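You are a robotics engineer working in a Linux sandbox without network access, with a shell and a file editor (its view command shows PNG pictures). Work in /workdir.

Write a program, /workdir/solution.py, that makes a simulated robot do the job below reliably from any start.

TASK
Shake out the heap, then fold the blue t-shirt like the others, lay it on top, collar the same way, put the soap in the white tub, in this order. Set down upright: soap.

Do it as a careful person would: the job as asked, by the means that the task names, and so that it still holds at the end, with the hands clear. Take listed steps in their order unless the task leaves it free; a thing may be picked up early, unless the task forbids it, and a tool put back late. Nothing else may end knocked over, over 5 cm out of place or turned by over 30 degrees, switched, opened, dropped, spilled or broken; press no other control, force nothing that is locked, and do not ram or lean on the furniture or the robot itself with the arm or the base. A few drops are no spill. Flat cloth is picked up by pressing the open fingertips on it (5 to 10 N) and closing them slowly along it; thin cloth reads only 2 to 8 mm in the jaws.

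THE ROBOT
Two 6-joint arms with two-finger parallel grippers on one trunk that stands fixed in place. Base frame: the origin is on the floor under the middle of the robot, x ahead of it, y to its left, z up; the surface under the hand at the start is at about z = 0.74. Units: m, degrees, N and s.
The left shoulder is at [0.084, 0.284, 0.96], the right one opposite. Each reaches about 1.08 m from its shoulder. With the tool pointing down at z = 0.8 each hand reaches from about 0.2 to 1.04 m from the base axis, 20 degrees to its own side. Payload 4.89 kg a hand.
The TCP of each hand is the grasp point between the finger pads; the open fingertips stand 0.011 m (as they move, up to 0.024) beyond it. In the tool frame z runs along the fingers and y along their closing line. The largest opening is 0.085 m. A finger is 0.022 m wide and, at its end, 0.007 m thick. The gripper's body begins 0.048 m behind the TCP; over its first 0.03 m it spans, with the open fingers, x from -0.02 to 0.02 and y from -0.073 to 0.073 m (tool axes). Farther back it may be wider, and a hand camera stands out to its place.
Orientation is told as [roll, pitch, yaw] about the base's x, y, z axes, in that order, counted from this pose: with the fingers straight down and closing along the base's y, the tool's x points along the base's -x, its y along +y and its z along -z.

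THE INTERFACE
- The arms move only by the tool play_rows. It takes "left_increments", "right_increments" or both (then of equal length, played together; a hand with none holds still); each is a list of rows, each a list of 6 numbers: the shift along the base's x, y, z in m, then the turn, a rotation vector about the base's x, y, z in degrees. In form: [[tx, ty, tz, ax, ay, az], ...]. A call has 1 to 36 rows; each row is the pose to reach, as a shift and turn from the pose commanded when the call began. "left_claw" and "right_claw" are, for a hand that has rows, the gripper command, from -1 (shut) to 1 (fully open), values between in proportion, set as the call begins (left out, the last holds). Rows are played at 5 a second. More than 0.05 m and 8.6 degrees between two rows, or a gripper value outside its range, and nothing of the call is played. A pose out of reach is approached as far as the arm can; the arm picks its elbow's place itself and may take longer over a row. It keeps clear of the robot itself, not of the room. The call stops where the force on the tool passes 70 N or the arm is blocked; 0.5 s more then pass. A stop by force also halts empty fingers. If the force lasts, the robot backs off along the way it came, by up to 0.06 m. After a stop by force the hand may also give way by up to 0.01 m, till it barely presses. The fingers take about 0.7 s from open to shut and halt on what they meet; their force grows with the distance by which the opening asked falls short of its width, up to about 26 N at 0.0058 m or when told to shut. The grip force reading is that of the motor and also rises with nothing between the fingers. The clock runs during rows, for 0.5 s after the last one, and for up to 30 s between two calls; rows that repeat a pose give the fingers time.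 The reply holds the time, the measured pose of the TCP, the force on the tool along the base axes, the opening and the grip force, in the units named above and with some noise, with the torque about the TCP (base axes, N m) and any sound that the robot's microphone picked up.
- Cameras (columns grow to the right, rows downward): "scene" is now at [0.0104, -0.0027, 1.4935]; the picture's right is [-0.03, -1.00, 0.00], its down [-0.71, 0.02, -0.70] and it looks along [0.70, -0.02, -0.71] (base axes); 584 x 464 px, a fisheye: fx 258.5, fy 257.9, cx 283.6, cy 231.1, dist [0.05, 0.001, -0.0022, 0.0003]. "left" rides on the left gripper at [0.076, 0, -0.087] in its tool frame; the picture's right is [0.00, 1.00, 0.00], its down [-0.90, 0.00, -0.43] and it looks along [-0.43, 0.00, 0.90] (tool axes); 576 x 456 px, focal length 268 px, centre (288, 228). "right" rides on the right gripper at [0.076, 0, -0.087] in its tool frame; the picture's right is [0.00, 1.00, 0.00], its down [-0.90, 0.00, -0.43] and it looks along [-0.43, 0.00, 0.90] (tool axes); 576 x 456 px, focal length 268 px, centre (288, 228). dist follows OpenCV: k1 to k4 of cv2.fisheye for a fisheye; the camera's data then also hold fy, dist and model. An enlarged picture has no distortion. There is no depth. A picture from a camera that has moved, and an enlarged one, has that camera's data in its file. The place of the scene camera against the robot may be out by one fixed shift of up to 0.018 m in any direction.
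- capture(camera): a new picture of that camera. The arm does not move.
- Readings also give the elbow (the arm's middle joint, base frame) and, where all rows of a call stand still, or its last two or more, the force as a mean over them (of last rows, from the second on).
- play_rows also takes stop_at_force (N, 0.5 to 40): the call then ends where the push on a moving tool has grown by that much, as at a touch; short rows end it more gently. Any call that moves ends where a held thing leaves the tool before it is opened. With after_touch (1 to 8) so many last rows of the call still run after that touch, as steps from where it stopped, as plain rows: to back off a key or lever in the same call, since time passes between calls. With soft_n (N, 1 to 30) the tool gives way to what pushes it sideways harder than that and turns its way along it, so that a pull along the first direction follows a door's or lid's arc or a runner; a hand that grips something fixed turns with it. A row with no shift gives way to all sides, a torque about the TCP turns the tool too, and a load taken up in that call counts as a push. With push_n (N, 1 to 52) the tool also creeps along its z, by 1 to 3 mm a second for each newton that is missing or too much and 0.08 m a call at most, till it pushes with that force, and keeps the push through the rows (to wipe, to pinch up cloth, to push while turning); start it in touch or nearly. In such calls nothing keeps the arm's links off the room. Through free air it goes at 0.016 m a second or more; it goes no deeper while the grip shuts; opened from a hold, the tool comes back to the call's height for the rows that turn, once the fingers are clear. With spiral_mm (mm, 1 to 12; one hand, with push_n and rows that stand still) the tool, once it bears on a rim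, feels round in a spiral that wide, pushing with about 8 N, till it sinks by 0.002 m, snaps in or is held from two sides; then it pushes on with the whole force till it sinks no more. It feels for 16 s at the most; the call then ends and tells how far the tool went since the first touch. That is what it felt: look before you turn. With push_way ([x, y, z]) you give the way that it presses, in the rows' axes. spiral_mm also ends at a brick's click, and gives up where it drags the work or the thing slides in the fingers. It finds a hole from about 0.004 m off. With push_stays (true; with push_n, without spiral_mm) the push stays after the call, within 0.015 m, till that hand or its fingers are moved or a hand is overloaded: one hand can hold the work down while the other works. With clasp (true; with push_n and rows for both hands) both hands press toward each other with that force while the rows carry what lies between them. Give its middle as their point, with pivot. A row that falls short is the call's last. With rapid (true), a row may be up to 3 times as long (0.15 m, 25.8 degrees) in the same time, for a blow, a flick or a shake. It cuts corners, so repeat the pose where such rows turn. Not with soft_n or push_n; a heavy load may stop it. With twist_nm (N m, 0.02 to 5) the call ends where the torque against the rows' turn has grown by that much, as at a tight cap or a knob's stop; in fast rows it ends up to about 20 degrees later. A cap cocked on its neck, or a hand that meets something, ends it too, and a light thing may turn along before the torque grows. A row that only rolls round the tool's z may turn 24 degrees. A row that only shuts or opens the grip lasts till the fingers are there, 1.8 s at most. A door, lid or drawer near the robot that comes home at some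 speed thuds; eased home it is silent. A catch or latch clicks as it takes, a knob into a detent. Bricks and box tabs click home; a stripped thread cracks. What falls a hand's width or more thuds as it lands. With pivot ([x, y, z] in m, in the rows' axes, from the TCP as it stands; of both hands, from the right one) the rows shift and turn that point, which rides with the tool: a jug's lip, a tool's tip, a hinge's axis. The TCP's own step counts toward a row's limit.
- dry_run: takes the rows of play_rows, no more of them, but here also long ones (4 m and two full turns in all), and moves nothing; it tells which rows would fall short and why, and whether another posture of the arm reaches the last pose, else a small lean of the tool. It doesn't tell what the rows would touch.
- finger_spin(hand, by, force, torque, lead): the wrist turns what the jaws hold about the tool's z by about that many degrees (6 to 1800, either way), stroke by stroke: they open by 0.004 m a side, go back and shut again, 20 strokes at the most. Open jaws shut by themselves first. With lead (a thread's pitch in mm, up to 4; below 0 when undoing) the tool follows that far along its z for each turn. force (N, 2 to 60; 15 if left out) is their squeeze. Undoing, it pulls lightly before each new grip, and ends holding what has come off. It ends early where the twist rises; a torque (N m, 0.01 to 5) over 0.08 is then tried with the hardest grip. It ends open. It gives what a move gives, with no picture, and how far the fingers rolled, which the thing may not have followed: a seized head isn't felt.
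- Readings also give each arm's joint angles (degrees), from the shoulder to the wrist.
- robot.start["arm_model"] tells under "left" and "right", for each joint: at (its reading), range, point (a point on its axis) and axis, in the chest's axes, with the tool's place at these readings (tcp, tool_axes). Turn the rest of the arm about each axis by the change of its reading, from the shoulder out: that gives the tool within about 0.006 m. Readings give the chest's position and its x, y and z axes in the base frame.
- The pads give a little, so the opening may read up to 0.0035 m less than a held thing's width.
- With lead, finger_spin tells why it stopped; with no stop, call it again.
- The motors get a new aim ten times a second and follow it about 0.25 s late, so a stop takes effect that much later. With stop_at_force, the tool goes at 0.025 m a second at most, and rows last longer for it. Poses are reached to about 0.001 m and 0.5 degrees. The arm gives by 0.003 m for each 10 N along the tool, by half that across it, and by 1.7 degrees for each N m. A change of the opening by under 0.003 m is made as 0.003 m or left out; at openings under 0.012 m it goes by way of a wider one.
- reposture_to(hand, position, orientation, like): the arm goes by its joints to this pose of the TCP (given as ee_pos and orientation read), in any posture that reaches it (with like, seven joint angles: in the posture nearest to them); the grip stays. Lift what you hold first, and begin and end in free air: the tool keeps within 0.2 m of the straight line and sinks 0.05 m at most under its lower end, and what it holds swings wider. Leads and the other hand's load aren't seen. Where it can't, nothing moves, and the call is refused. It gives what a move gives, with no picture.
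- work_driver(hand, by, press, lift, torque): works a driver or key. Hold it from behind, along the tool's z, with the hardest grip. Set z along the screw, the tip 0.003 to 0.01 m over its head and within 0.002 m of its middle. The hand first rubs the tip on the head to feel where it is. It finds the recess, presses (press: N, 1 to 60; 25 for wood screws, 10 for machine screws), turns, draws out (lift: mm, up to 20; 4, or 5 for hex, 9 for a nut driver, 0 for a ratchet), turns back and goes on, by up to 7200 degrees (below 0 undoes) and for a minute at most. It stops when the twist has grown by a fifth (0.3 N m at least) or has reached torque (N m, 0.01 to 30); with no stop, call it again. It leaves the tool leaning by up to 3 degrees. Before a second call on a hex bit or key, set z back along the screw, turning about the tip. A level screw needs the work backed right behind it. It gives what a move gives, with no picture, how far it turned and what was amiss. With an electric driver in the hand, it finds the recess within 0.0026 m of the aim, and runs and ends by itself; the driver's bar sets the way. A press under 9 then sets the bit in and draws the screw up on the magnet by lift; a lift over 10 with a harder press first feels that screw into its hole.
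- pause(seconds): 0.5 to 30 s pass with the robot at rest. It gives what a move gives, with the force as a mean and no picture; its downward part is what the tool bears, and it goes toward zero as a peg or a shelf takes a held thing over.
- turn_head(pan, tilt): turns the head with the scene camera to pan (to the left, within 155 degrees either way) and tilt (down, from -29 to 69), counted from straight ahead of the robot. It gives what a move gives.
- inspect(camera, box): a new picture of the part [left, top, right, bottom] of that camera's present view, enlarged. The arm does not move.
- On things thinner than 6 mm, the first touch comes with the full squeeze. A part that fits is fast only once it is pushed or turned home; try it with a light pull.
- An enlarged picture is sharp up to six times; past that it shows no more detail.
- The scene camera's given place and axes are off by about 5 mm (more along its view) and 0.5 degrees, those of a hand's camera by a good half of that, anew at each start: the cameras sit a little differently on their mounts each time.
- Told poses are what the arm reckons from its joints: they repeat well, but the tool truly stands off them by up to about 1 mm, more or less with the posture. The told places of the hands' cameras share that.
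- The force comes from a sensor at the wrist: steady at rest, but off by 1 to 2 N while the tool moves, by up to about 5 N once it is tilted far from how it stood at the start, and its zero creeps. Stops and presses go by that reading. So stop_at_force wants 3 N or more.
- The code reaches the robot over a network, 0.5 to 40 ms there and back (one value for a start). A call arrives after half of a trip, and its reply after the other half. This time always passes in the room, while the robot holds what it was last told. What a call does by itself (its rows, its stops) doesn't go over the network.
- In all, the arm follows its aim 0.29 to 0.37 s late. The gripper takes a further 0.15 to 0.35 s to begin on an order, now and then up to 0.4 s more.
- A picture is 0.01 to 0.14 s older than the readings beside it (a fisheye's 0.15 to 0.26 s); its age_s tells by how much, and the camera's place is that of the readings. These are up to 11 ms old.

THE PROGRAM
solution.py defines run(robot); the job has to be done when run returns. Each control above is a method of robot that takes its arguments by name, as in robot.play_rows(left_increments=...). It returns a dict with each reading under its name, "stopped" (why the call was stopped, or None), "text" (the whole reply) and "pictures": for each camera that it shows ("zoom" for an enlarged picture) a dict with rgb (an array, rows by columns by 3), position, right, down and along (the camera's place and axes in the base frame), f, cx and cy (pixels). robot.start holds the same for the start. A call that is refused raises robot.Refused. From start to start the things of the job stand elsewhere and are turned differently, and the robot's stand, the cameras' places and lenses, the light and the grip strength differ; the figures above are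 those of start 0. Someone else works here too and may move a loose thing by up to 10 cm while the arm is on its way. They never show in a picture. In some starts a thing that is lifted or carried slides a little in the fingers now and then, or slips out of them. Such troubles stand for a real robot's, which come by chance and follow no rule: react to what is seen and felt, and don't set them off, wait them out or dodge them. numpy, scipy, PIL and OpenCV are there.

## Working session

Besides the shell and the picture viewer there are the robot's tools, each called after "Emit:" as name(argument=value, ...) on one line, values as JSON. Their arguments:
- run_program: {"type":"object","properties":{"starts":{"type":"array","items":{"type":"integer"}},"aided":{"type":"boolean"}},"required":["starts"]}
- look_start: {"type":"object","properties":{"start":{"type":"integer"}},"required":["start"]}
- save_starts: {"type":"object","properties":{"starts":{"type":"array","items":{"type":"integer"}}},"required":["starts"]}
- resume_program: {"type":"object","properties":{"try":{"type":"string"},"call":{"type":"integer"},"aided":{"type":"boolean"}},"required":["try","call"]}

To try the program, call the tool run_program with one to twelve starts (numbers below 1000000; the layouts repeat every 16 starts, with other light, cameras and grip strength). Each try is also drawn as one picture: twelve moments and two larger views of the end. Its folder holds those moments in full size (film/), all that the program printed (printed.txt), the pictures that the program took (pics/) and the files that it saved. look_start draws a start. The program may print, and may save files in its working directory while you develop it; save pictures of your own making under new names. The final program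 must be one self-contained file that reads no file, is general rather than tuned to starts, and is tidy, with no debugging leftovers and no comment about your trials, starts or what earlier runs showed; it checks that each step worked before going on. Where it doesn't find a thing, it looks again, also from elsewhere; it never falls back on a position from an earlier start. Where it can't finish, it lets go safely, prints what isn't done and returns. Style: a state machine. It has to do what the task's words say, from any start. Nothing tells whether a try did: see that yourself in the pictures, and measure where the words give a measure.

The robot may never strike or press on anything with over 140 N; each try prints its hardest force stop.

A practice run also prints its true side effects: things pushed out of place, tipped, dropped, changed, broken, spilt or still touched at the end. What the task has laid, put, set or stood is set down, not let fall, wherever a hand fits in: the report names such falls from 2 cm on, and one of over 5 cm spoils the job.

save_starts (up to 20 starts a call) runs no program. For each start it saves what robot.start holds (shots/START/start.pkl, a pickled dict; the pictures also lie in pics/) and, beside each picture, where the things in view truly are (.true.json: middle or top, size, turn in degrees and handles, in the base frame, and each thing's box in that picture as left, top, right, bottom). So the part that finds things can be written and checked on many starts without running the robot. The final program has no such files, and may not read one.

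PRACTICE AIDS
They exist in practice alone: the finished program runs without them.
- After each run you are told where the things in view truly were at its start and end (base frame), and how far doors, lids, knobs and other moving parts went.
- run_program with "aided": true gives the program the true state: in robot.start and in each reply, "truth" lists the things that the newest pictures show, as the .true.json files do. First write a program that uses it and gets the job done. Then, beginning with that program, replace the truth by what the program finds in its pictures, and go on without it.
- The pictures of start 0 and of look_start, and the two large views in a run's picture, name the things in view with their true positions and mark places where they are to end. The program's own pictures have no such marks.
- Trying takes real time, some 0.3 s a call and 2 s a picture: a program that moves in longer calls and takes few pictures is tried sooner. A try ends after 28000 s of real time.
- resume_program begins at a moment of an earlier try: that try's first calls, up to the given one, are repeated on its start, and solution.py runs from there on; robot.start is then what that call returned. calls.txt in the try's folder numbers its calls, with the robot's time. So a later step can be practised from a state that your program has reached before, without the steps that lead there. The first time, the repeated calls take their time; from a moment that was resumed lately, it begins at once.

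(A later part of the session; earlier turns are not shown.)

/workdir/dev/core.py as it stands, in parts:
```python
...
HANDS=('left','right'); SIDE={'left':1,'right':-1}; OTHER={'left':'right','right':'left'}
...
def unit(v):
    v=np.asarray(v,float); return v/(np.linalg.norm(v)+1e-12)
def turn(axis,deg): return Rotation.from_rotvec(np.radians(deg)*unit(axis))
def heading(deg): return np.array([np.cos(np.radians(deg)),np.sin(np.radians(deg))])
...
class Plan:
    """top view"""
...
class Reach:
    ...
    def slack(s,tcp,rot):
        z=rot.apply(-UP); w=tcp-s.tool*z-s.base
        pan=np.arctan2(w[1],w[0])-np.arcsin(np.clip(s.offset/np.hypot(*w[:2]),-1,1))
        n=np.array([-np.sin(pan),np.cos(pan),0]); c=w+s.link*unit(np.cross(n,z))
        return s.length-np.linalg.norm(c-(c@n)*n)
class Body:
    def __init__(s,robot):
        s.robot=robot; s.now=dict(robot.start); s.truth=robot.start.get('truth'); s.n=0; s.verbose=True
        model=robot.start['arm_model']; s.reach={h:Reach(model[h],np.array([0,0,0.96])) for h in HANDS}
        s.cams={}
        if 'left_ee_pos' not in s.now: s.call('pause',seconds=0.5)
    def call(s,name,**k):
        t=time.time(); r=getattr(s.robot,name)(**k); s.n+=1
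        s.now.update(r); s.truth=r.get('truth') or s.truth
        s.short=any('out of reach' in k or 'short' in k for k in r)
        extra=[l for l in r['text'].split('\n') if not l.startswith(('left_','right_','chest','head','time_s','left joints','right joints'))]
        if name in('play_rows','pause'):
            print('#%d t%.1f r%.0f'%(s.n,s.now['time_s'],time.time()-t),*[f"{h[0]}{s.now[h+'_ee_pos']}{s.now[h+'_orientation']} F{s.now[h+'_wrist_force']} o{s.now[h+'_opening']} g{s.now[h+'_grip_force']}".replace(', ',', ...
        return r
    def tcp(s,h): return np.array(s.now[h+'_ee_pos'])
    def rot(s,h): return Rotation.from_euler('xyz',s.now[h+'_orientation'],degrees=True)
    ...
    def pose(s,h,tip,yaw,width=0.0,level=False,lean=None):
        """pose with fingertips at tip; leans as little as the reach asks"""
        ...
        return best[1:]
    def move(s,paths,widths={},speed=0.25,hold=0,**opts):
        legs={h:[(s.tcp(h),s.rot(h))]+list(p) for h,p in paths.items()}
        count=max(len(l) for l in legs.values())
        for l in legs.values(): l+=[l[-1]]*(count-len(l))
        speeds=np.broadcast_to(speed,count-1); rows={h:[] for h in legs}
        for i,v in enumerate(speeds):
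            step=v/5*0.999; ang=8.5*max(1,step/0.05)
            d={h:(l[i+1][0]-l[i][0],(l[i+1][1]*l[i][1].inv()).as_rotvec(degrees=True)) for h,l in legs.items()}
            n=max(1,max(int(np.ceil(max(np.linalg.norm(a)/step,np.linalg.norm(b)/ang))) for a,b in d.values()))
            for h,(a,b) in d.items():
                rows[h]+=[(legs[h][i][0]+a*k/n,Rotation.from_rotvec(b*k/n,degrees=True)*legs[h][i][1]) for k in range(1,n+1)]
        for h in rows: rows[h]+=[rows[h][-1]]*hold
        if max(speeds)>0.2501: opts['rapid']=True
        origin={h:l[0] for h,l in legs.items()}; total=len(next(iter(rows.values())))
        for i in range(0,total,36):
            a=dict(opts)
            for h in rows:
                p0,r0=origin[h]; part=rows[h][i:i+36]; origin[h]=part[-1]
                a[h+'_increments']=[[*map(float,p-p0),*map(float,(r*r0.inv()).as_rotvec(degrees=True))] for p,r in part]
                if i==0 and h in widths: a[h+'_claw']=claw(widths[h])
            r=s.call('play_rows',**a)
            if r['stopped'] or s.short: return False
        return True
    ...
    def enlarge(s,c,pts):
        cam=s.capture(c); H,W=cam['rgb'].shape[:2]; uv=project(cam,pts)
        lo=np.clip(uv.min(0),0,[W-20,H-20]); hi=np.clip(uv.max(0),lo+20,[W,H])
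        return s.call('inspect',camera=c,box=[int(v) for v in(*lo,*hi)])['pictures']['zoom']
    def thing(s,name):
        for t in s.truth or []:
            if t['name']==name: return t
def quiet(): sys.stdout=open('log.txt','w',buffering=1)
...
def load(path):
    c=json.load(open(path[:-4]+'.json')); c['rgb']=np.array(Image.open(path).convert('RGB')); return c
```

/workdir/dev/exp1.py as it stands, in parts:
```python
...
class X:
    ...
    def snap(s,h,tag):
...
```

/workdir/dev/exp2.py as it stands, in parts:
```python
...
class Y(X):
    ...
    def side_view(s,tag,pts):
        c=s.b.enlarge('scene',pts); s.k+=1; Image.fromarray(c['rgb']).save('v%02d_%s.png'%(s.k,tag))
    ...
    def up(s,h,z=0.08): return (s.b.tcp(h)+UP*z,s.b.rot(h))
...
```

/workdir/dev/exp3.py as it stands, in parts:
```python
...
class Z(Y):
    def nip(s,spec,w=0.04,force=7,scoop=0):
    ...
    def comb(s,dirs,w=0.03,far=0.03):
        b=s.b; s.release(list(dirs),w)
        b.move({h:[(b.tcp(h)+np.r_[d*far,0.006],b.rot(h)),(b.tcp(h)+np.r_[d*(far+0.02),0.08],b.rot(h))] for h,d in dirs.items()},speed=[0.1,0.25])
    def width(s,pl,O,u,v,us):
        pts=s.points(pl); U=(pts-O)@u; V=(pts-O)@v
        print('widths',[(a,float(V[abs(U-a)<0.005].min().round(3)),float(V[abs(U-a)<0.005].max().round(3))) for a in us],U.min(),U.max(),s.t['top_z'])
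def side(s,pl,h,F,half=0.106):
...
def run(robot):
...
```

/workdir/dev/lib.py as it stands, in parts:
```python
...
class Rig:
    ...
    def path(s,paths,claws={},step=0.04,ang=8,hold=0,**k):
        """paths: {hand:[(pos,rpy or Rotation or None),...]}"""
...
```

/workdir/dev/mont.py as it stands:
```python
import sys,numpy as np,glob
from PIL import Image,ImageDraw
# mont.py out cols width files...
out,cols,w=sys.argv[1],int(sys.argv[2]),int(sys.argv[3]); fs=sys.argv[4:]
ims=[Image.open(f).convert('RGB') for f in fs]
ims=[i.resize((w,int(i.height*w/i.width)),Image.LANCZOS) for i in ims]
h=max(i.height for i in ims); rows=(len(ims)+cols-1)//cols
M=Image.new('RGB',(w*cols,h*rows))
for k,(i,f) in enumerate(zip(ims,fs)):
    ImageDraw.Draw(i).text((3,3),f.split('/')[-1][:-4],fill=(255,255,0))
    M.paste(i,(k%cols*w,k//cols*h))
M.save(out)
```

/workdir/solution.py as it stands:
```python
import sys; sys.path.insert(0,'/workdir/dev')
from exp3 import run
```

View /workdir/dev/v/m.png

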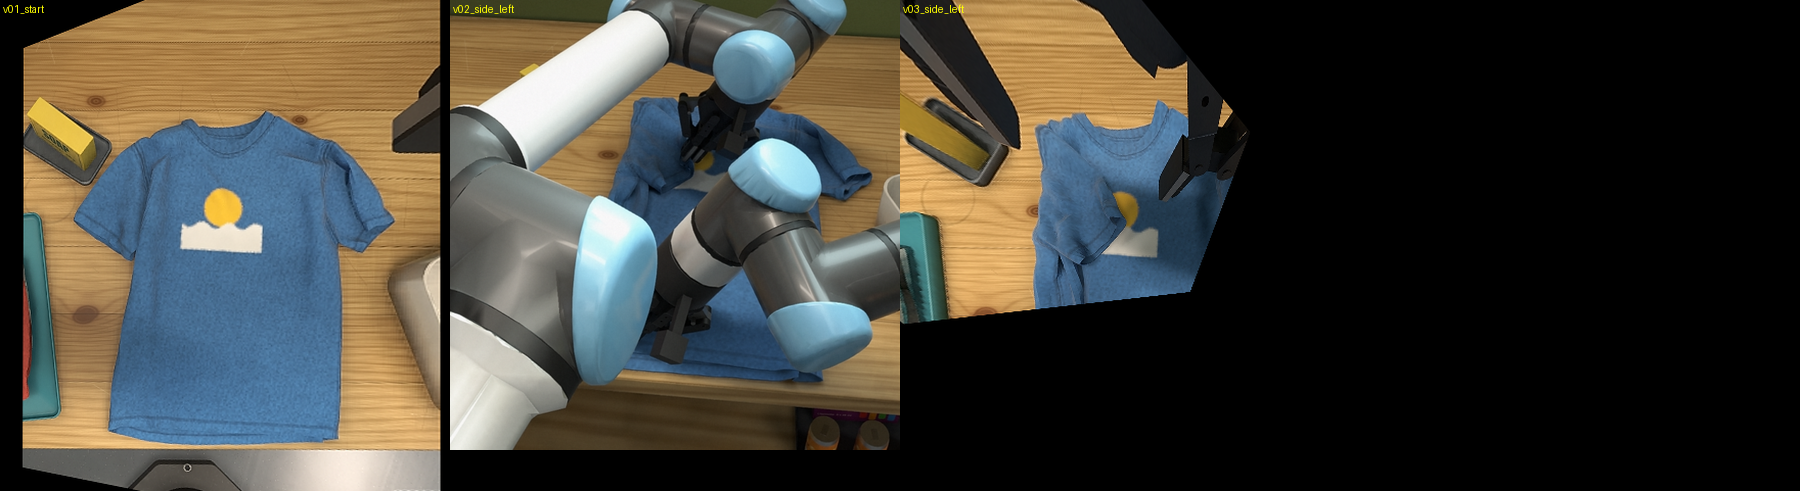

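```bash
cd /workdir; python - <<'E'
import re
p='dev/core.py'; t=open(p).read()
a=t.index("    def move(s,paths"); b=t.index("        if max(speeds)>0.2501")
new='''    def fit(s,h,tcp,rot):
        """the same fingertip place, with the tool leaning outward as far as the reach asks"""
        reach=s.reach[h]
        if reach.slack(tcp,rot)>0.01: return tcp,rot
        tip=tcp-0.022*rot.apply(UP); axis=np.cross(unit(np.r_[(tip-reach.base)[:2],0]),UP); best=None
        for tilt in range(1,90):
            r=turn(axis,tilt)*rot; p=tip+0.022*r.apply(UP); sl=reach.slack(p,r)
            if best is None or sl>best[0]: best=(sl,p,r)
            if sl>0.01: break
        return best[1:]
    def move(s,paths,widths={},speed=0.25,hold=0,**opts):
        legs={h:[(s.tcp(h),s.rot(h))]+list(p) for h,p in paths.items()}
        count=max(len(l) for l in legs.values())
        for l in legs.values(): l+=[l[-1]]*(count-len(l))
        speeds=np.broadcast_to(speed,count-1); rows={h:[l[0]] for h,l in legs.items()}
        def between(A,B,v):
            step=v/5*0.999; ang=8.5*max(1,step/0.05)
            d={h:(B[h][0]-A[h][0],(B[h][1]*A[h][1].inv()).as_rotvec(degrees=True)) for h in A}
            n=max(1,max(int(np.ceil(max(np.linalg.norm(a)/step,np.linalg.norm(b)/ang))) for a,b in d.values()))
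            return [{h:(A[h][0]+a*k/n,Rotation.from_rotvec(b*k/n,degrees=True)*A[h][1]) for h,(a,b) in d.items()} for k in range(1,n+1)]
        for i,v in enumerate(speeds):
            for row in between({h:l[i] for h,l in legs.items()},{h:l[i+1] for h,l in legs.items()},v):
                for sub in between({h:rows[h][-1] for h in rows},{h:s.fit(h,*row[h]) for h in rows},max(v,0.25) if v<=0.25 else min(0.75,v*1.2)):
                    for h in rows: rows[h].append(sub[h])
        for h in rows: rows[h]=rows[h][1:]+[rows[h][-1]]*hold
'''
t=t[:a]+new+t[b:]
open(p,'w').write(t)
p='dev/exp3.py'; t=open(p).read()
t=t.replace("for a in us],U.min()","for a in us if (abs(U-a)<0.005).any()],U.min()")
open(p,'w').write(t)
E
cat > dev/fake.py <<'E'
"kinematic stand-in for the robot: checks row limits and reach, no physics"
from core import *
class Fake:
    class Refused(Exception): pass
    def __init__(s,n=4,pkl=None):
        s.start=pickle.load(open(f'/workdir/shots/{n}/start.pkl','rb')); s.st={k:v for k,v in s.start.items() if k.startswith(('left_','right_','time'))}
        s.reach={h:Reach(s.start['arm_model'][h],np.array([0,0,0.96])) for h in HANDS}; s.pkl=pkl; s.t=0
    def reply(s,**k): return dict(s.st,text='',stopped=None,time_s=s.t,**k)
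    def play_rows(s,**k):
        lim=3 if k.get('rapid') else 1
        for h in HANDS:
            rows=k.get(h+'_increments')
            if not rows: continue
            assert len(rows)<=36
            p0=np.array(s.st[h+'_ee_pos']); r0=Rotation.from_euler('xyz',s.st[h+'_orientation'],degrees=True); lp,lr=p0,r0
            for r in rows:
                p=p0+r[:3]; R=Rotation.from_rotvec(r[3:],degrees=True)*r0
                assert np.linalg.norm(p-lp)<=0.05*lim and np.degrees((R*lr.inv()).magnitude())<=8.6*lim,('row too long',h)
                if s.reach[h].slack(p,R)<0: print('!!! out of reach',h,p.round(3),s.reach[h].slack(p,R))
                lp,lr=p,R
            s.st[h+'_ee_pos']=lp.round(4).tolist(); s.st[h+'_orientation']=lr.as_euler('xyz',degrees=True).round(1).tolist(); n=len(rows)
            if h+'_claw' in k: s.st[h+'_opening']=max(0.003,(k[h+'_claw']+1)/2*0.085)
        s.t+=n/5+0.5
        return s.reply()
    def pause(s,seconds): return s.reply()
    def turn_head(s,**k): return s.reply()
    def capture(s,camera): d=s.pkl(); return dict(text='',pictures={camera:d['cam']},truth=[d['truth']])
    def inspect(s,camera,box): d=s.pkl(); return dict(text='',pictures={'zoom':d['cam']},truth=[d['truth']])
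E
mkdir -p /tmp/t && cd /tmp/t && python - <<'E'
import sys; sys.path.insert(0,'/workdir/dev')
import exp3,fake,pickle
exp3.quiet=lambda:None
R='/workdir/runs/010_start4/'
L=[pickle.load(open(R+f,'rb')) for f in('v03_flat.pkl','v08_strip.pkl','v10_packet.pkl')]
cur=[0]; f=fake.Fake(4,lambda:L[cur[0]])
oh=exp3.halve
def halve(s,pl,F):
    cur[0]=1; pl=s.snap('left','x'); cur[0]=2; return oh(s,pl,F)
exp3.halve=halve
import io,contextlib
o=io.StringIO()
with contextlib.redirect_stdout(o): exp3.run(f)
import re
print('\n'.join(re.sub(r' F\[.*?g[\d.]+','',l)[:170] for l in o.getvalue().split('\n') if l.startswith(('#','!!!'))))
E
```

```text
#3 t2.5 r0 l[0.8442,0.2441,0.7702][0.0,0.0,-0.6] r[0.5449,0.1998,0.7702][0.0,0.0,-0.6] 
#4 t3.6 r0 l[0.8442,0.2441,0.7702][0.0,0.0,-0.6] r[0.5449,0.1998,0.7702][0.0,0.0,-0.6] 
#5 t4.3 r0 l[0.8442,0.2441,0.7702][0.0,0.0,-0.6] r[0.5449,0.1998,0.7702][0.0,0.0,-0.6] 
#6 t7.4 r0 l[0.8411,0.0512,0.775][28.8,-2.7,-0.6] r[0.5438,0.1017,0.7728][30.0,-0.0,-0.6] 
#9 t8.1 r0 l[0.8411,0.0512,0.775][28.8,-2.7,-0.6] r[0.5438,0.1017,0.7728][30.0,0.0,-0.6] 
#10 t9.4 r0 l[0.8381,0.0025,0.8554][25.1,-9.8,-0.2] r[0.5432,0.0517,0.8528][30.0,0.0,-0.6] 
#11 t11.5 r0 l[0.68,0.115,1.221][0.0,0.0,-90.0] r[0.7,-0.315,1.101][0.0,0.0,90.0] 
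#14 t13.8 r0 l[0.5381,-0.0982,0.7702][0.0,0.0,-0.6] r[0.8464,-0.1413,0.7702][0.0,0.0,-0.6] 
#15 t14.9 r0 l[0.5381,-0.0982,0.7702][0.0,0.0,-0.6] r[0.8464,-0.1413,0.7702][0.0,0.0,-0.6] 
#16 t15.6 r0 l[0.5381,-0.0982,0.7702][0.0,0.0,-0.6] r[0.8464,-0.1413,0.7702][0.0,0.0,-0.6] 
#17 t18.7 r0 l[0.5392,-0.0002,0.7728][-30.0,0.0,-0.6] r[0.8425,0.0327,0.7756][-20.8,-15.5,-1.9] 
#20 t19.4 r0 l[0.5392,-0.0002,0.7728][-30.0,0.0,-0.6] r[0.8425,0.0327,0.7756][-20.8,-15.5,-1.9] 
#21 t20.7 r0 l[0.5398,0.0498,0.8528][-30.0,0.0,-0.6] r[0.841,0.0814,0.8554][-16.6,-21.3,-3.2] 
#22 t22.8 r0 l[0.68,0.115,1.221][0.0,0.0,-90.0] r[0.7,-0.315,1.101][0.0,0.0,90.0] 
#27 t24.9 r0 l[0.9656,0.1328,0.7678][0.0,-24.0,-80.6] r[0.9702,-0.0409,0.7673][0.0,-27.0,64.4] 
#28 t26.0 r0 l[0.9656,0.1328,0.7678][0.0,-24.0,-80.6] r[0.9702,-0.0409,0.7673][-0.0,-27.0,64.4] 
#29 t26.7 r0 l[0.9656,0.1328,0.7678][0.0,-24.0,-80.6] r[0.9702,-0.0409,0.7673][-0.0,-27.0,64.4] 
#30 t31.0 r0 l[0.5279,0.1289,0.7804][40.0,-0.0,-90.6] r[0.517,-0.027,0.7804][-40.0,-0.0,89.4] 
#33 t31.7 r0 l[0.5279,0.1289,0.7804][40.0,0.0,-90.6] r[0.517,-0.027,0.7804][-40.0,0.0,89.4] 
#34 t33.0 r0 l[0.4779,0.1295,0.8604][40.0,0.0,-90.6] r[0.467,-0.0264,0.8604][-40.0,0.0,89.4] 
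#35 t34.9 r0 l[0.68,0.115,1.221][0.0,0.0,-90.0] r[0.7,-0.315,1.101][-0.0,0.0,90.0] 
#38 t37.2 r0 l[0.5655,0.1456,0.7722][-10.0,0.0,-0.6] r[0.5629,-0.0839,0.7722][10.0,-0.0,-0.6] 
#39 t38.3 r0 l[0.5655,0.1456,0.7722][-10.0,0.0,-0.6] r[0.5629,-0.0839,0.7722][10.0,0.0,-0.6] 
#40 t39.0 r0 l[0.5655,0.1456,0.7722][-10.0,0.0,-0.6] r[0.5629,-0.0839,0.7722][10.0,0.0,-0.6] 
#41 t41.7 r0 l[0.7056,0.1536,0.9973][-25.0,0.0,-0.6] r[0.7028,-0.0951,0.9973][25.0,-0.0,-0.6] 
#44 t47.2 r0 l[0.7944,0.1105,0.7818][-25.0,0.0,-90.0] r[0.5456,0.1105,0.7818][25.0,-0.0,-90.0] 
#45 t47.9 r0 l[0.7944,0.1105,0.7818][-25.0,0.0,-90.0] r[0.5456,0.1105,0.7818][25.0,0.0,-90.0] 
#46 t49.2 r0 l[0.8411,0.1118,0.863][-15.7,-3.7,-90.3] r[0.4956,0.1105,0.8618][25.0,0.0,-90.0] 
#47 t52.3 r0 l[0.68,0.115,1.221][0.0,0.0,-90.0] r[0.7,-0.315,1.101][0.0,0.0,90.0] 
#50 t55.6 r0 l[0.5375,0.1145,0.7722][-10.0,-0.0,90.0] r[0.737,0.1145,0.7722][10.0,0.0,90.0] 
#51 t56.7 r0 l[0.5375,0.1145,0.7722][-10.0,0.0,90.0] r[0.737,0.1145,0.7722][10.0,0.0,90.0] 
#52 t57.4 r0 l[0.5375,0.1145,0.7722][-10.0,0.0,90.0] r[0.737,0.1145,0.7722][10.0,0.0,90.0] 
#53 t60.3 r0 l[0.5279,-0.0255,1.0548][-25.0,-0.0,90.0] r[0.7426,-0.0279,1.0561][14.6,-6.0,90.5] 
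#54 t65.0 r0 l[0.5426,0.5237,1.0548][-25.0,-0.0,7.0] r[0.5692,0.3066,1.0548][25.0,0.0,7.0] 
#57 t68.7 r0 l[0.7441,0.5484,0.8268][-25.0,-0.0,7.0] r[0.7664,0.3266,0.8237][36.8,-13.7,5.6] 
#60 t69.4 r0 l[0.7441,0.5484,0.8268][-25.0,0.0,7.0] r[0.7664,0.3266,0.8237][36.8,-13.7,5.6] 
#61 t70.7 r0 l[0.738,0.598,0.9068][-25.0,0.0,7.0] r[0.7725,0.277,0.9037][36.8,-13.7,5.6] 
#62 t73.6 r0 l[0.677,0.45,1.111][0.0,0.0,-90.0] r[0.7,-0.315,1.101][-0.0,0.0,90.0] 
```

Emit:
resume_program(try="010_start4", call=60, aided=true)

```text
start 4: the program ran to its end; ended at 198 s after 64 calls; force stops 3, the hardest at 98 N; side effects: none; picture: runs/012_start4/film.png
truly, at the start (base frame, m): blue t-shirt middle [0.747, 0.01, 0.775], its own corners (two of the hem, then the upper outer ends) [[0.828, 0.005, 0.742], [0.752, -0.013, 0.741], [0.73, 0.108, 0.741], [0.808, -0.063, 0.743]], the middle of its top edge [0.656, 0.063, 0.741], 17% lying open; soap middle [0.943, 0.281, 0.772], turned 53.0 degrees; wash tub top [0.706, -0.36, 0.744], turned -68.0 degrees; white tub middle [0.706, -0.36, 0.777], turned -68.0 degrees
truly, at the end (base frame, m): blue t-shirt middle [0.695, 0.027, 0.758], its own corners (two of the hem, then the upper outer ends) [[0.728, 0.143, 0.746], [0.786, 0.019, 0.741], [0.593, 0.012, 0.744], [0.719, 0.031, 0.749]], the middle of its top edge [0.661, 0.15, 0.742], 29% lying open; soap middle [0.943, 0.281, 0.772], turned 53.0 degrees; wash tub top [0.706, -0.36, 0.744], turned -68.0 degrees; folded red t-shirt middle [0.677, 0.43, 0.775], turned -83.0 degrees; white tub middle [0.706, -0.36, 0.777], turned -68.0 degrees; folded white t-shirt middle [0.687, 0.438, 0.754], turned -85.0 degrees; t-shirt tray middle [0.681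, 0.431, 0.746], turned -84.0 degrees
```

```bash
cd /workdir; rm runs/012_start4/v01*; python dev/mont.py dev/v/m.png 4 450 runs/012_start4/v*.png; cut -c1-200 runs/012_start4/log.txt | sed 's/np.float64//g'
```

```text
look 1 start ([[0.523, 0.212, 0.745], [0.516, -0.11, 0.751], [0.83, -0.156, 0.76], [0.842, 0.266, 0.743]], [0.971, 0.046, 0.742], 0.86)
#3 t101.0 r4 l[0.8442,0.2443,0.7705][-0.1,-0.1,-0.6] F[0.6,0.5,0.7] o0.036 g0.0 r[0.5453,0.1999,0.77][0.2,0.1,-0.6] F[0.6,0.4,-0.3] o0.0367 g0.1
#4 t102.3 r5 l[0.8441,0.2442,0.7653][-0.1,-0.1,-0.6] F[0.3,0.4,2.8] o0.036 g0.6 r[0.5454,0.2003,0.7645][0.0,0.1,-0.7] F[-1.2,-0.4,8.4] o0.0372 g1.3
#5 t107.9 r27 l[0.8444,0.2448,0.7661][-0.2,-0.2,-0.6] F[-1.3,0.5,8.0] o0.0032 g6.3 r[0.5454,0.1996,0.7661][-0.1,-0.2,-0.4] F[1.4,-0.1,5.3] o0.0036 g24.0
#6 t111.9 r21 l[0.8402,0.0509,0.7715][28.8,-2.7,-0.6] F[-0.6,1.5,0.4] o0.0027 g6.2 r[0.5428,0.1016,0.7683][30.0,0.5,-0.5] F[-2.1,0.1,2.0] o0.0036 g23.6
#9 t113.7 r7 l[0.8401,0.051,0.7719][28.8,-2.7,-0.6] F[-0.8,1.8,1.4] o0.0248 g0.0 r[0.5433,0.1021,0.7692][30.0,0.4,-0.5] F[-1.8,0.4,3.7] o0.0252 g0.0
#10 t115.2 r6 l[0.8375,0.0022,0.8522][25.8,-8.9,-0.2] F[0.1,1.5,0.0] o0.0248 g0.1 r[0.5424,0.0519,0.848][30.0,0.4,-0.5] F[-2.1,0.9,0.5] o0.0248 g0.1
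#11 t117.4 r2 l[0.6801,0.1148,1.2208][0.2,0.2,-90.4] F[0.2,0.6,0.5] o0.0852 g0.1 r[0.6998,-0.3148,1.1012][0.2,-0.1,89.8] F[-0.2,0.1,-0.5] o0.0848 g0.0
look 3 side_left ([[0.525, 0.084, 0.757], [0.513, -0.102, 0.751], [0.832, -0.16, 0.761], [0.841, 0.059, 0.761]], [0.971, 0.043, 0.742], 0.7)
widths [(0.02, -0.163, 0.071), (0.1, -0.168, 0.087), (0.2, -0.17, 0.098), (0.3, -0.231, 0.098), (0.4, -0.198, 0.093)] -0.011246818684004664 0.47476823080853825 0.77
#14 t120.0 r3 l[0.5351,-0.09,0.7701][-0.3,0.0,-0.6] F[0.1,0.1,0.8] o0.0364 g0.1 r[0.8461,-0.1429,0.7703][-0.1,0.2,-0.6] F[0.3,0.1,0.5] o0.0364 g0.0
#15 t121.3 r6 l[0.5354,-0.0905,0.7653][-0.2,-0.2,-0.6] F[-0.5,0.4,6.7] o0.0367 g0.1 r[0.8464,-0.1431,0.7657][-0.3,0.1,-0.7] F[-1.7,0.0,8.2] o0.0367 g0.8
#16 t123.5 r12 l[0.5364,-0.0898,0.7665][-0.1,-0.1,-0.5] F[1.3,1.3,7.0] o0.0041 g24.0 r[0.8471,-0.1437,0.7672][0.0,-0.1,-0.3] F[1.0,-1.5,7.2] o0.0041 g23.9
#17 t126.7 r18 l[0.5349,-0.0082,0.7709][-30.3,0.0,-0.5] F[1.3,-2.0,3.1] o0.0041 g23.7 r[0.8408,0.0347,0.7716][-20.9,-15.5,-2.2] F[1.9,-1.1,0.2] o0.0041 g23.9
#20 t128.4 r8 l[0.5349,-0.0082,0.7708][-30.3,0.0,-0.5] F[0.9,-1.4,2.9] o0.0252 g0.1 r[0.8408,0.0346,0.7718][-20.9,-15.4,-2.2] F[1.7,-1.0,0.0] o0.0248 g0.1
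#21 t130.7 r7 l[0.5355,0.0415,0.8504][-30.3,0.0,-0.5] F[0.6,-0.6,0.4] o0.0252 g0.0 r[0.8409,0.0831,0.8509][-16.6,-20.9,-3.4] F[1.8,0.0,-1.1] o0.0248 g0.0
#22 t133.1 r1 l[0.6795,0.1157,1.2208][-0.1,0.2,-90.0] F[0.2,0.1,-0.1] o0.0852 g0.0 r[0.6992,-0.3154,1.1007][0.2,-0.2,89.8] F[0.2,-0.3,-0.5] o0.0852 g0.0
look 5 side_right ([[0.522, 0.089, 0.759], [0.518, 0.014, 0.757], [0.834, 0.038, 0.754], [0.835, 0.076, 0.769]], [0.969, 0.042, 0.742], 0.51)
widths [(0.02, -0.091, 0.078), (0.1, -0.101, 0.088), (0.2, -0.106, 0.101), (0.3, -0.108, 0.101), (0.4, -0.11, 0.096)] -0.015215013904212836 0.47028511699550274 0.777
#25 t136.4 r7 l[0.9564,0.1316,0.769][0.4,-21.3,-85.7] F[0.8,-0.7,3.1] o0.0399 g0.2 r[0.9651,-0.041,0.7677][0.0,-26.9,69.4] F[-1.8,0.6,1.6] o0.0399 g0.2
#26 t137.7 r6 l[0.9564,0.1311,0.7682][0.3,-21.2,-85.7] F[0.0,0.9,6.5] o0.0405 g1.4 r[0.9661,-0.0396,0.7671][0.0,-26.9,69.4] F[-2.9,-0.5,5.5] o0.0405 g0.8
#27 t139.3 r9 l[0.956,0.1306,0.7701][0.4,-21.3,-85.7] F[-0.4,-1.1,6.6] o0.002 g23.8 r[0.9655,-0.0384,0.7686][0.0,-27.1,69.5] F[-3.3,0.2,8.5] o0.0027 g24.0
#28 t143.7 r25 l[0.5247,0.1289,0.7769][39.6,0.1,-90.3] F[1.9,-0.1,0.8] o0.002 g23.5 r[0.5089,-0.0277,0.7757][-40.4,0.0,89.3] F[0.1,0.2,0.3] o0.0024 g24.2
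#31 t145.3 r8 l[0.5246,0.129,0.7768][40.0,0.2,-90.3] F[1.6,0.3,0.8] o0.0248 g0.0 r[0.509,-0.0277,0.7757][-40.4,0.0,89.3] F[-0.5,-0.6,-0.3] o0.0257 g0.0
#32 t147.6 r6 l[0.475,0.1301,0.8572][39.8,0.1,-90.3] F[1.6,0.4,0.3] o0.0248 g0.1 r[0.4592,-0.0269,0.8563][-40.4,0.0,89.3] F[0.0,-0.2,-1.0] o0.0257 g0.1
#33 t150.5 r1 l[0.6799,0.1148,1.2197][-0.1,-0.3,-90.3] F[0.3,0.3,0.3] o0.0848 g0.1 r[0.701,-0.3146,1.1005][0.0,-0.1,89.8] F[0.0,0.0,-0.5] o0.0852 g0.1
look 7 packet ([[0.529, 0.096, 0.747], [0.521, 0.019, 0.755], [0.656, 0.005, 0.753], [0.654, 0.086, 0.745]], [0.529, 0.041, 0.755], 0.28)
widths [(0.02, -0.121, 0.096), (0.06, -0.121, 0.104), (0.1, -0.12, 0.105), (0.15, -0.12, 0.108), (0.2, -0.121, 0.107)] -0.008002831549192456 0.2205197009753021 0.783
#36 t153.2 r3 l[0.555,0.1379,0.7728][-10.0,0.2,-0.6] F[0.4,-0.6,1.1] o0.05 g0.0 r[0.5523,-0.0566,0.7726][10.2,-0.1,-0.4] F[-0.7,0.2,1.1] o0.0503 g0.2
#37 t154.4 r7 l[0.5551,0.1364,0.7653][-9.8,0.2,-0.5] F[-1.2,1.3,5.5] o0.0503 g1.9 r[0.5525,-0.0558,0.7655][10.2,-0.1,-0.4] F[-0.7,-0.2,4.4] o0.0508 g0.9
#38 t158.0 r25 l[0.5558,0.1333,0.768][-10.6,0.0,-0.6] F[0.3,-9.2,11.4] o0.01 g23.2 r[0.5526,-0.0535,0.7682][11.0,-0.1,-0.4] F[-0.7,6.4,9.2] o0.0044 g23.9
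#39 t160.8 r17 l[0.694,0.1456,0.9897][-25.0,0.1,-0.8] F[0.4,-11.2,-0.1] o0.0092 g20.9 r[0.6921,-0.0671,0.9897][24.7,0.3,-0.4] F[-1.6,10.6,-0.1] o0.0041 g23.2
#42 t166.8 r32 l[0.7754,0.111,0.7817][-24.6,0.1,-89.8] F[-8.7,-1.2,0.8] o0.008 g18.8 r[0.5658,0.1042,0.7834][25.0,-0.1,-90.2] F[7.6,0.0,-0.3] o0.0041 g24.2
#43 t169.7 r14 l[0.7756,0.1107,0.7818][-24.4,0.1,-89.8] F[-1.3,0.2,-0.1] o0.0352 g0.0 r[0.5651,0.1044,0.7842][24.5,-0.2,-90.2] F[0.5,0.1,-0.7] o0.0348 g0.0
#44 t170.5 r4 l[0.7765,0.1106,0.782][-24.4,0.1,-89.8] F[-0.9,-0.2,-0.1] o0.0352 g0.0 r[0.5642,0.1039,0.7841][24.5,-0.2,-90.2] F[-0.7,-0.2,0.0] o0.0348 g0.0 stops so far: 1 stopped in row 2 (left hand)
#45 t172.0 r3 l[0.7766,0.1106,0.8411][-24.3,0.0,-89.8] F[-1.1,0.0,0.2] o0.0852 g0.1 r[0.5642,0.1038,0.8276][24.4,-0.2,-90.1] F[-0.4,-0.4,-0.6] o0.0852 g0.0 right hand out of reach, approached as far a
look 9 turned ([[0.728, 0.143, 0.746], [0.786, 0.019, 0.741], [0.593, 0.012, 0.744], [0.719, 0.031, 0.749]], [0.661, 0.15, 0.742], 0.29)
0.797
#48 t174.1 r1 l[0.6684,0.1243,0.8439][-18.5,9.4,5.8] F[0.7,-0.4,0.7] o0.0503 g0.0 r[0.6597,0.1047,0.8344][25.7,-17.1,1.0] F[-2.9,0.5,-0.4] o0.0503 g0.1 stops so far: 2, the hardest at 98 N stopped in 
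#49 t175.3 r1 l[0.6692,0.124,0.8395][-18.5,8.4,5.4] F[5.7,6.2,1.8] o0.05 g0.0 r[0.6593,0.1048,0.8303][25.7,-16.0,0.8] F[-7.6,-6.7,0.5] o0.05 g0.0 stops so far: 2, the hardest at 98 N
#50 t180.9 r4 l[0.6712,0.1213,0.841][-20.0,8.0,6.0] F[9.6,-4.4,3.5] o0.0245 g18.9 r[0.6573,0.1079,0.8288][26.4,-15.8,0.4] F[-11.4,4.1,-2.8] o0.0213 g17.1 stops so far: 2, the hardest at 98 N
#51 t182.1 r1 l[0.6652,0.125,0.8425][-21.2,7.4,21.1] F[2.2,0.7,0.9] o0.0196 g0.0 r[0.6582,0.1089,0.8276][25.0,-20.3,15.8] F[-3.5,-0.5,0.5] o0.024 g14.4 stops so far: 3, the hardest at 98 N stopped in 
#52 t183.7 r1 l[0.6267,0.1581,0.929][-24.0,2.7,26.5] F[-0.3,-0.1,0.5] o0.0 g19.6 r[0.6323,0.1012,0.912][22.9,-12.1,24.6] F[-2.4,0.9,0.5] o0.0 g13.3 stops so far: 4, the hardest at 98 N stopped in row 
#55 t191.5 r5 l[0.7656,0.5739,0.8267][-24.8,0.2,6.4] F[0.8,-0.9,0.7] o0.0 g18.4 r[0.7915,0.3053,0.8219][38.9,-16.2,4.8] F[-2.6,0.3,0.5] o0.0 g19.4 stops so far: 4, the hardest at 98 N
#58 t193.2 r2 l[0.7656,0.5742,0.8272][-24.8,0.2,6.5] F[0.6,-1.0,0.6] o0.0348 g0.1 r[0.7913,0.3053,0.8223][38.9,-16.2,4.7] F[-2.7,0.2,0.6] o0.0348 g0.1 stops so far: 4, the hardest at 98 N
#59 t194.6 r4 l[0.7598,0.6244,0.9069][-24.8,0.1,6.5] F[1.2,-0.8,-0.3] o0.0348 g0.2 r[0.7983,0.2556,0.9015][38.9,-16.2,4.7] F[-3.0,0.8,0.3] o0.0348 g0.1 stops so far: 4, the hardest at 98 N
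#60 t197.7 r5 l[0.677,0.4494,1.1111][0.1,0.0,-90.2] F[0.4,0.4,0.3] o0.0852 g0.0 r[0.6997,-0.315,1.1012][-0.1,-0.1,89.9] F[0.0,-0.6,-0.1] o0.0348 g0.0 stops so far: 4, the hardest at 98 N
{'name': 'blue t-shirt', 'centre': [0.695, 0.027, 0.758], 'corners': [[0.564, 0.143, 0.759], [0.585, -0.068, 0.751], [0.816, -0.031, 0.75], [0.792, 0.139, 0.742]], 'top_z': 0.797, 'own_corners': [[0.7
```

View /workdir/dev/v/m.png

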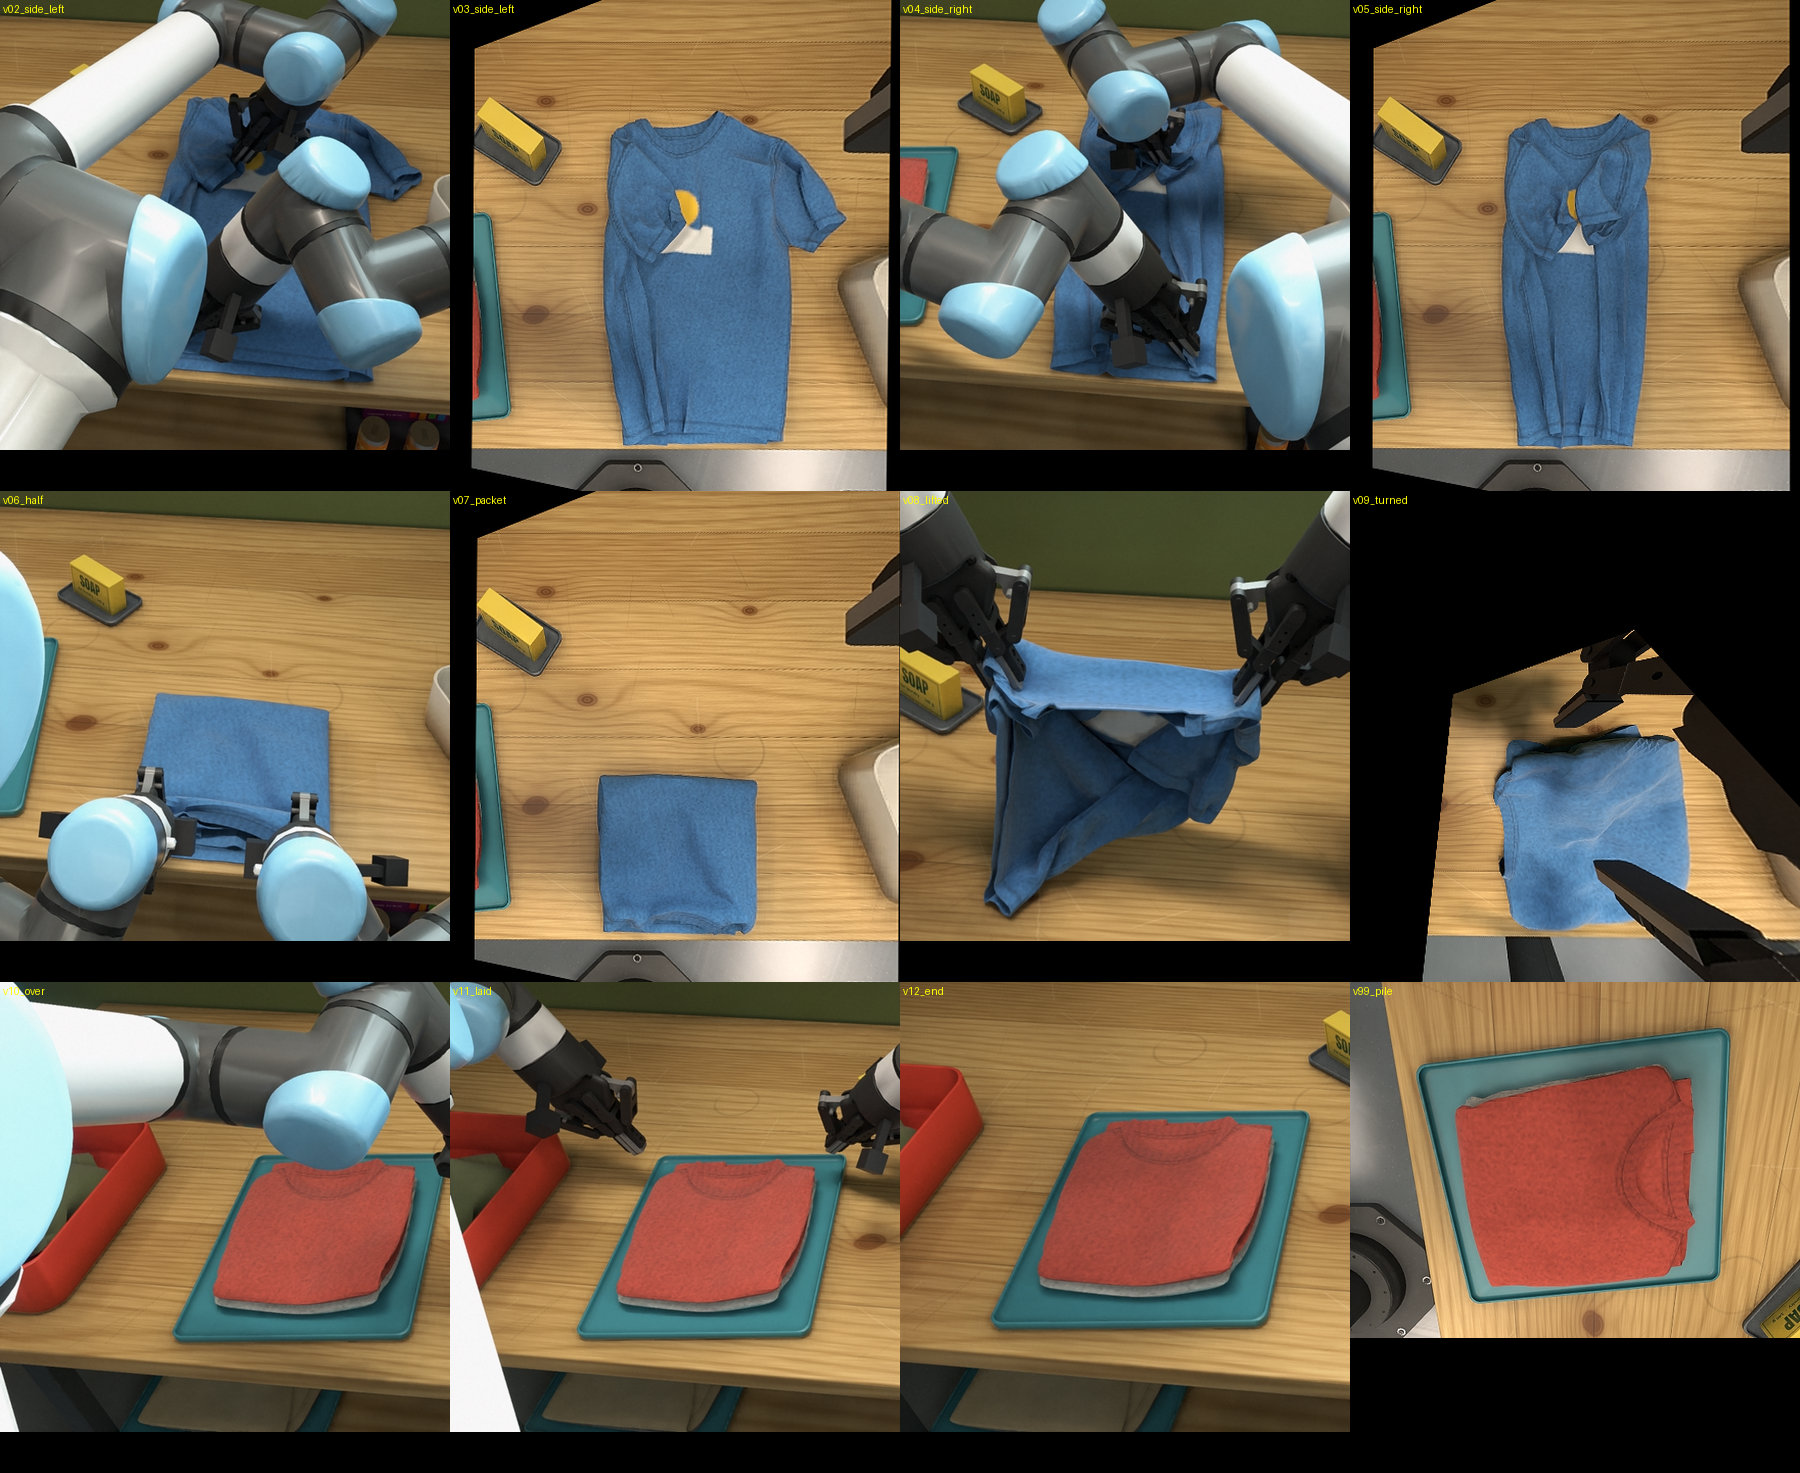

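```bash
cd /workdir; grep -E "^#(44|45|48) " runs/012_start4/log.txt | sed 's/.*g0\.[01] //' ; sed -n 92,108p runs/012_start4/calls.txt; python - <<'E'
import sys; sys.path.insert(0,'/workdir/dev')
from core import *
ims=[]
for f,box in (('v05_side_right',(0.48,1.02,-0.11,0.19)),('v07_packet',(0.48,0.78,-0.11,0.19))):
    d=pickle.load(open(f'/workdir/runs/012_start4/{f}.pkl','rb')); p=Plan(d['cam'],*box,height=0.012,res=0.0006); ims.append(p.rgb)
H=max(i.shape[0] for i in ims); M=np.hstack([np.pad(i,((0,H-i.shape[0]),(0,0),(0,0))) for i in ims]); Image.fromarray(np.clip(M*1.4,0,255).astype(np.uint8)).save('dev/v/m.png')
E
```

```text
stops so far: 1 stopped in row 2 (left hand): the arm was blocked (arm near the other arm); the commanded pose is now the measured one
right hand out of reach, approached as far as the arm can: row 1 (row 1: the arm would meet the other arm; short by 0.014 m and 0.0 degrees) stops so far: 1
stops so far: 2, the hardest at 98 N stopped in row 8 (right hand): the force on the tool passed its limit at 98 N (the readings are from after the stop) (hand on the other arm); the commanded pose is now the measured one
92 147.6 s play_rows
93 150.5 s play_rows
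94 150.6 s capture
95 150.6 s inspect
96 153.2 s play_rows
97 154.4 s play_rows
98 158.0 s play_rows
99 160.8 s play_rows
100 160.9 s capture
101 160.9 s inspect
102 166.8 s play_rows
103 169.7 s play_rows
104 170.5 s play_rows
105 172.0 s play_rows
106 172.0 s capture
107 172.0 s inspect
108 174.1 s play_rows
```

View /workdir/dev/v/m.png

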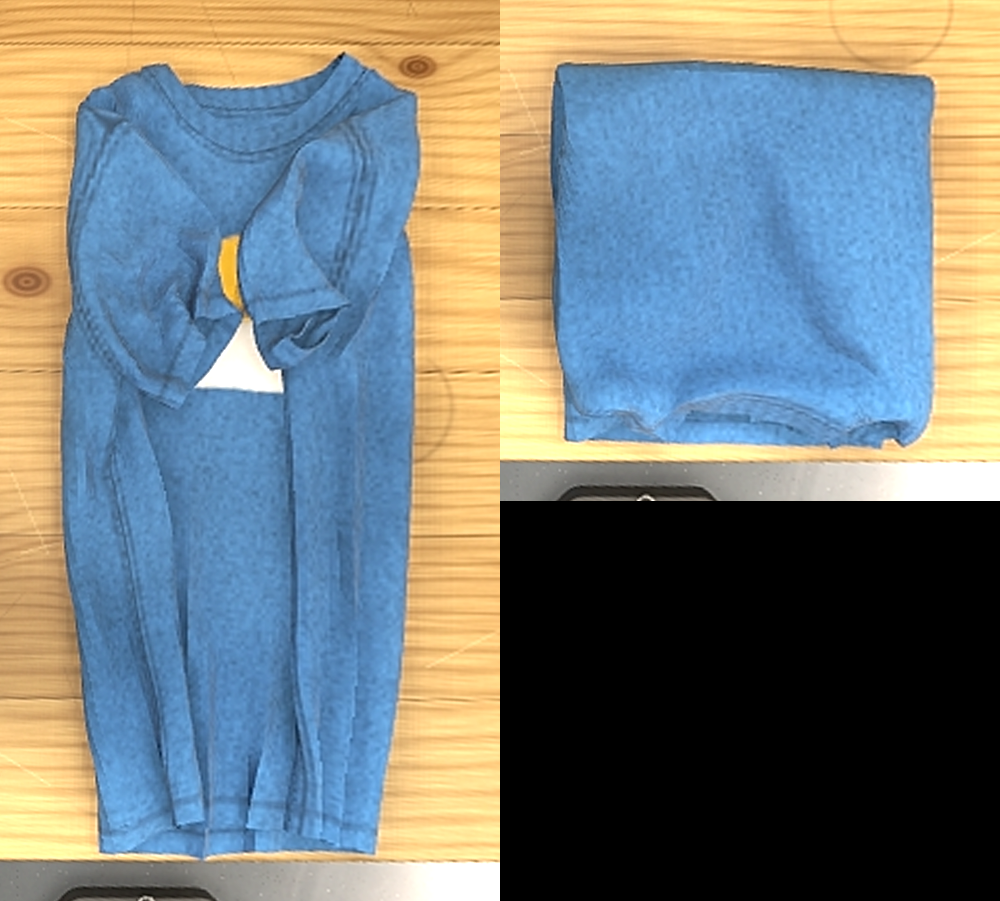

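```bash
cd /workdir; cat > dev/exp4.py <<'E'
from exp3 import *
def pile_view(s,P):
    b=s.b; h='left'; box=[at(P+[e,d],0.05) for d in(-0.17,0.17) for e in(-0.17,0.17)]
    b.move({h:[s.up(h),b.pose(h,at(P+[0,0.02],0.36),-90,MAX_OPEN)]},{h:MAX_OPEN},speed=0.5,hold=1)
    s.side_view('end',box); cam=b.enlarge(h,box); pickle.dump(cam,open('pile.pkl','wb'))
    Image.fromarray(Plan(cam,P[0]-0.17,P[0]+0.17,P[1]-0.17,P[1]+0.17,height=0.055,res=0.0007).rgb).save('v99_pile.png'); print(b.thing('blue t-shirt'))
def run(robot):
    quiet(); s=Z(robot); b=s.b; s.E=E=0.5; s.yc=0.045; s.yaw=dict(YAW); h='left'
    u=np.array([1.0,0]); p=np.array([0.541,0.038]); L=0.228; P=np.array([0.677,0.43]); a=heading(7)
    s.nip({h:(p,u,90)},w=0.066,force=9,scoop=5); y0=s.yaw[h]; y1=7-90; R=L-0.045
    ok=b.move({h:[b.pose(h,at(p+0.02*u,0.06),y0)]},speed=0.15); s.side_view('low',[at(p+[e,d],z) for d in(-0.15,0.15) for z,e in((0,-0.04),(0.1,0.2))])
    b.move({h:[b.pose(h,at(p+0.1*u,R-0.03),y0),b.pose(h,at(p+0.16*u,R+0.09),y0)]},speed=0.2)
    s.side_view('lifted',[at(p+0.16*u+[0,d],z) for d in(-0.17,0.17) for z in(0,0.35)])
    n=P-0.122*a
    b.move({h:[b.pose(h,at((p+0.16*u+n)/2,R+0.09),(y0+y1)/2),b.pose(h,at(n,R+0.08),y1)]},speed=0.25,hold=2)
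    s.side_view('over',[at(n+[0,d],z) for d in(-0.17,0.17) for z in(0,0.35)])
    ax=np.cross(np.r_[a,0],UP)
    b.move({h:[b.pose(h,at(n+d*a,0.045+z),y1,lean=turn(ax,-l)) for d,z,l in((0.01,R,5),(0.06,R-0.03,15),(R-0.06,0.085,30))]},speed=0.12)
    s.side_view('laying',[at(P+[e,d],0.1) for d in(-0.17,0.17) for e in(-0.17,0.17)])
    b.move({h:[b.pose(h,at(n+d*a,0.045+z),y1,lean=turn(ax,-l)) for d,z,l in((R-0.015,0.045,40),(R+0.01,0.022,45))]},speed=0.12)
    s.side_view('laid',[at(P+[e,d],0.1) for d in(-0.17,0.17) for e in(-0.17,0.17)])
    s.comb({h:a},w=0.035); pile_view(s,P)
E
sed -i 's/exp3/exp4/' solution.py; cd dev; python -c "import exp4"
```

```text
(no output)
```

Emit:
resume_program(try="012_start4", call=95, aided=true)

```text
start 4: the program ran to its end; ended at 172 s after 25 calls; force stops 0; side effects: none; picture: runs/013_start4/film.png
truly, at the start (base frame, m): blue t-shirt middle [0.747, 0.01, 0.775], its own corners (two of the hem, then the upper outer ends) [[0.828, 0.005, 0.742], [0.752, -0.013, 0.741], [0.73, 0.108, 0.741], [0.808, -0.063, 0.743]], the middle of its top edge [0.656, 0.063, 0.741], 17% lying open; soap middle [0.943, 0.281, 0.772], turned 53.0 degrees; wash tub top [0.706, -0.36, 0.744], turned -68.0 degrees; white tub middle [0.706, -0.36, 0.777], turned -68.0 degrees
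truly, at the end (base frame, m): blue t-shirt middle [0.63, 0.048, 0.754], its own corners (two of the hem, then the upper outer ends) [[0.529, 0.096, 0.747], [0.521, 0.019, 0.755], [0.656, 0.005, 0.753], [0.654, 0.086, 0.745]], the middle of its top edge [0.529, 0.041, 0.755], 28% lying open; soap middle [0.943, 0.281, 0.772], turned 53.0 degrees; wash tub top [0.706, -0.36, 0.744], turned -68.0 degrees; folded red t-shirt middle [0.677, 0.43, 0.775], turned -83.0 degrees; white tub middle [0.706, -0.36, 0.777], turned -68.0 degrees; folded white t-shirt middle [0.687, 0.438, 0.754], turned -85.0 degrees; t-shirt tray middle [0.681, 0.431, 0.746], turned -84.0 degrees
```

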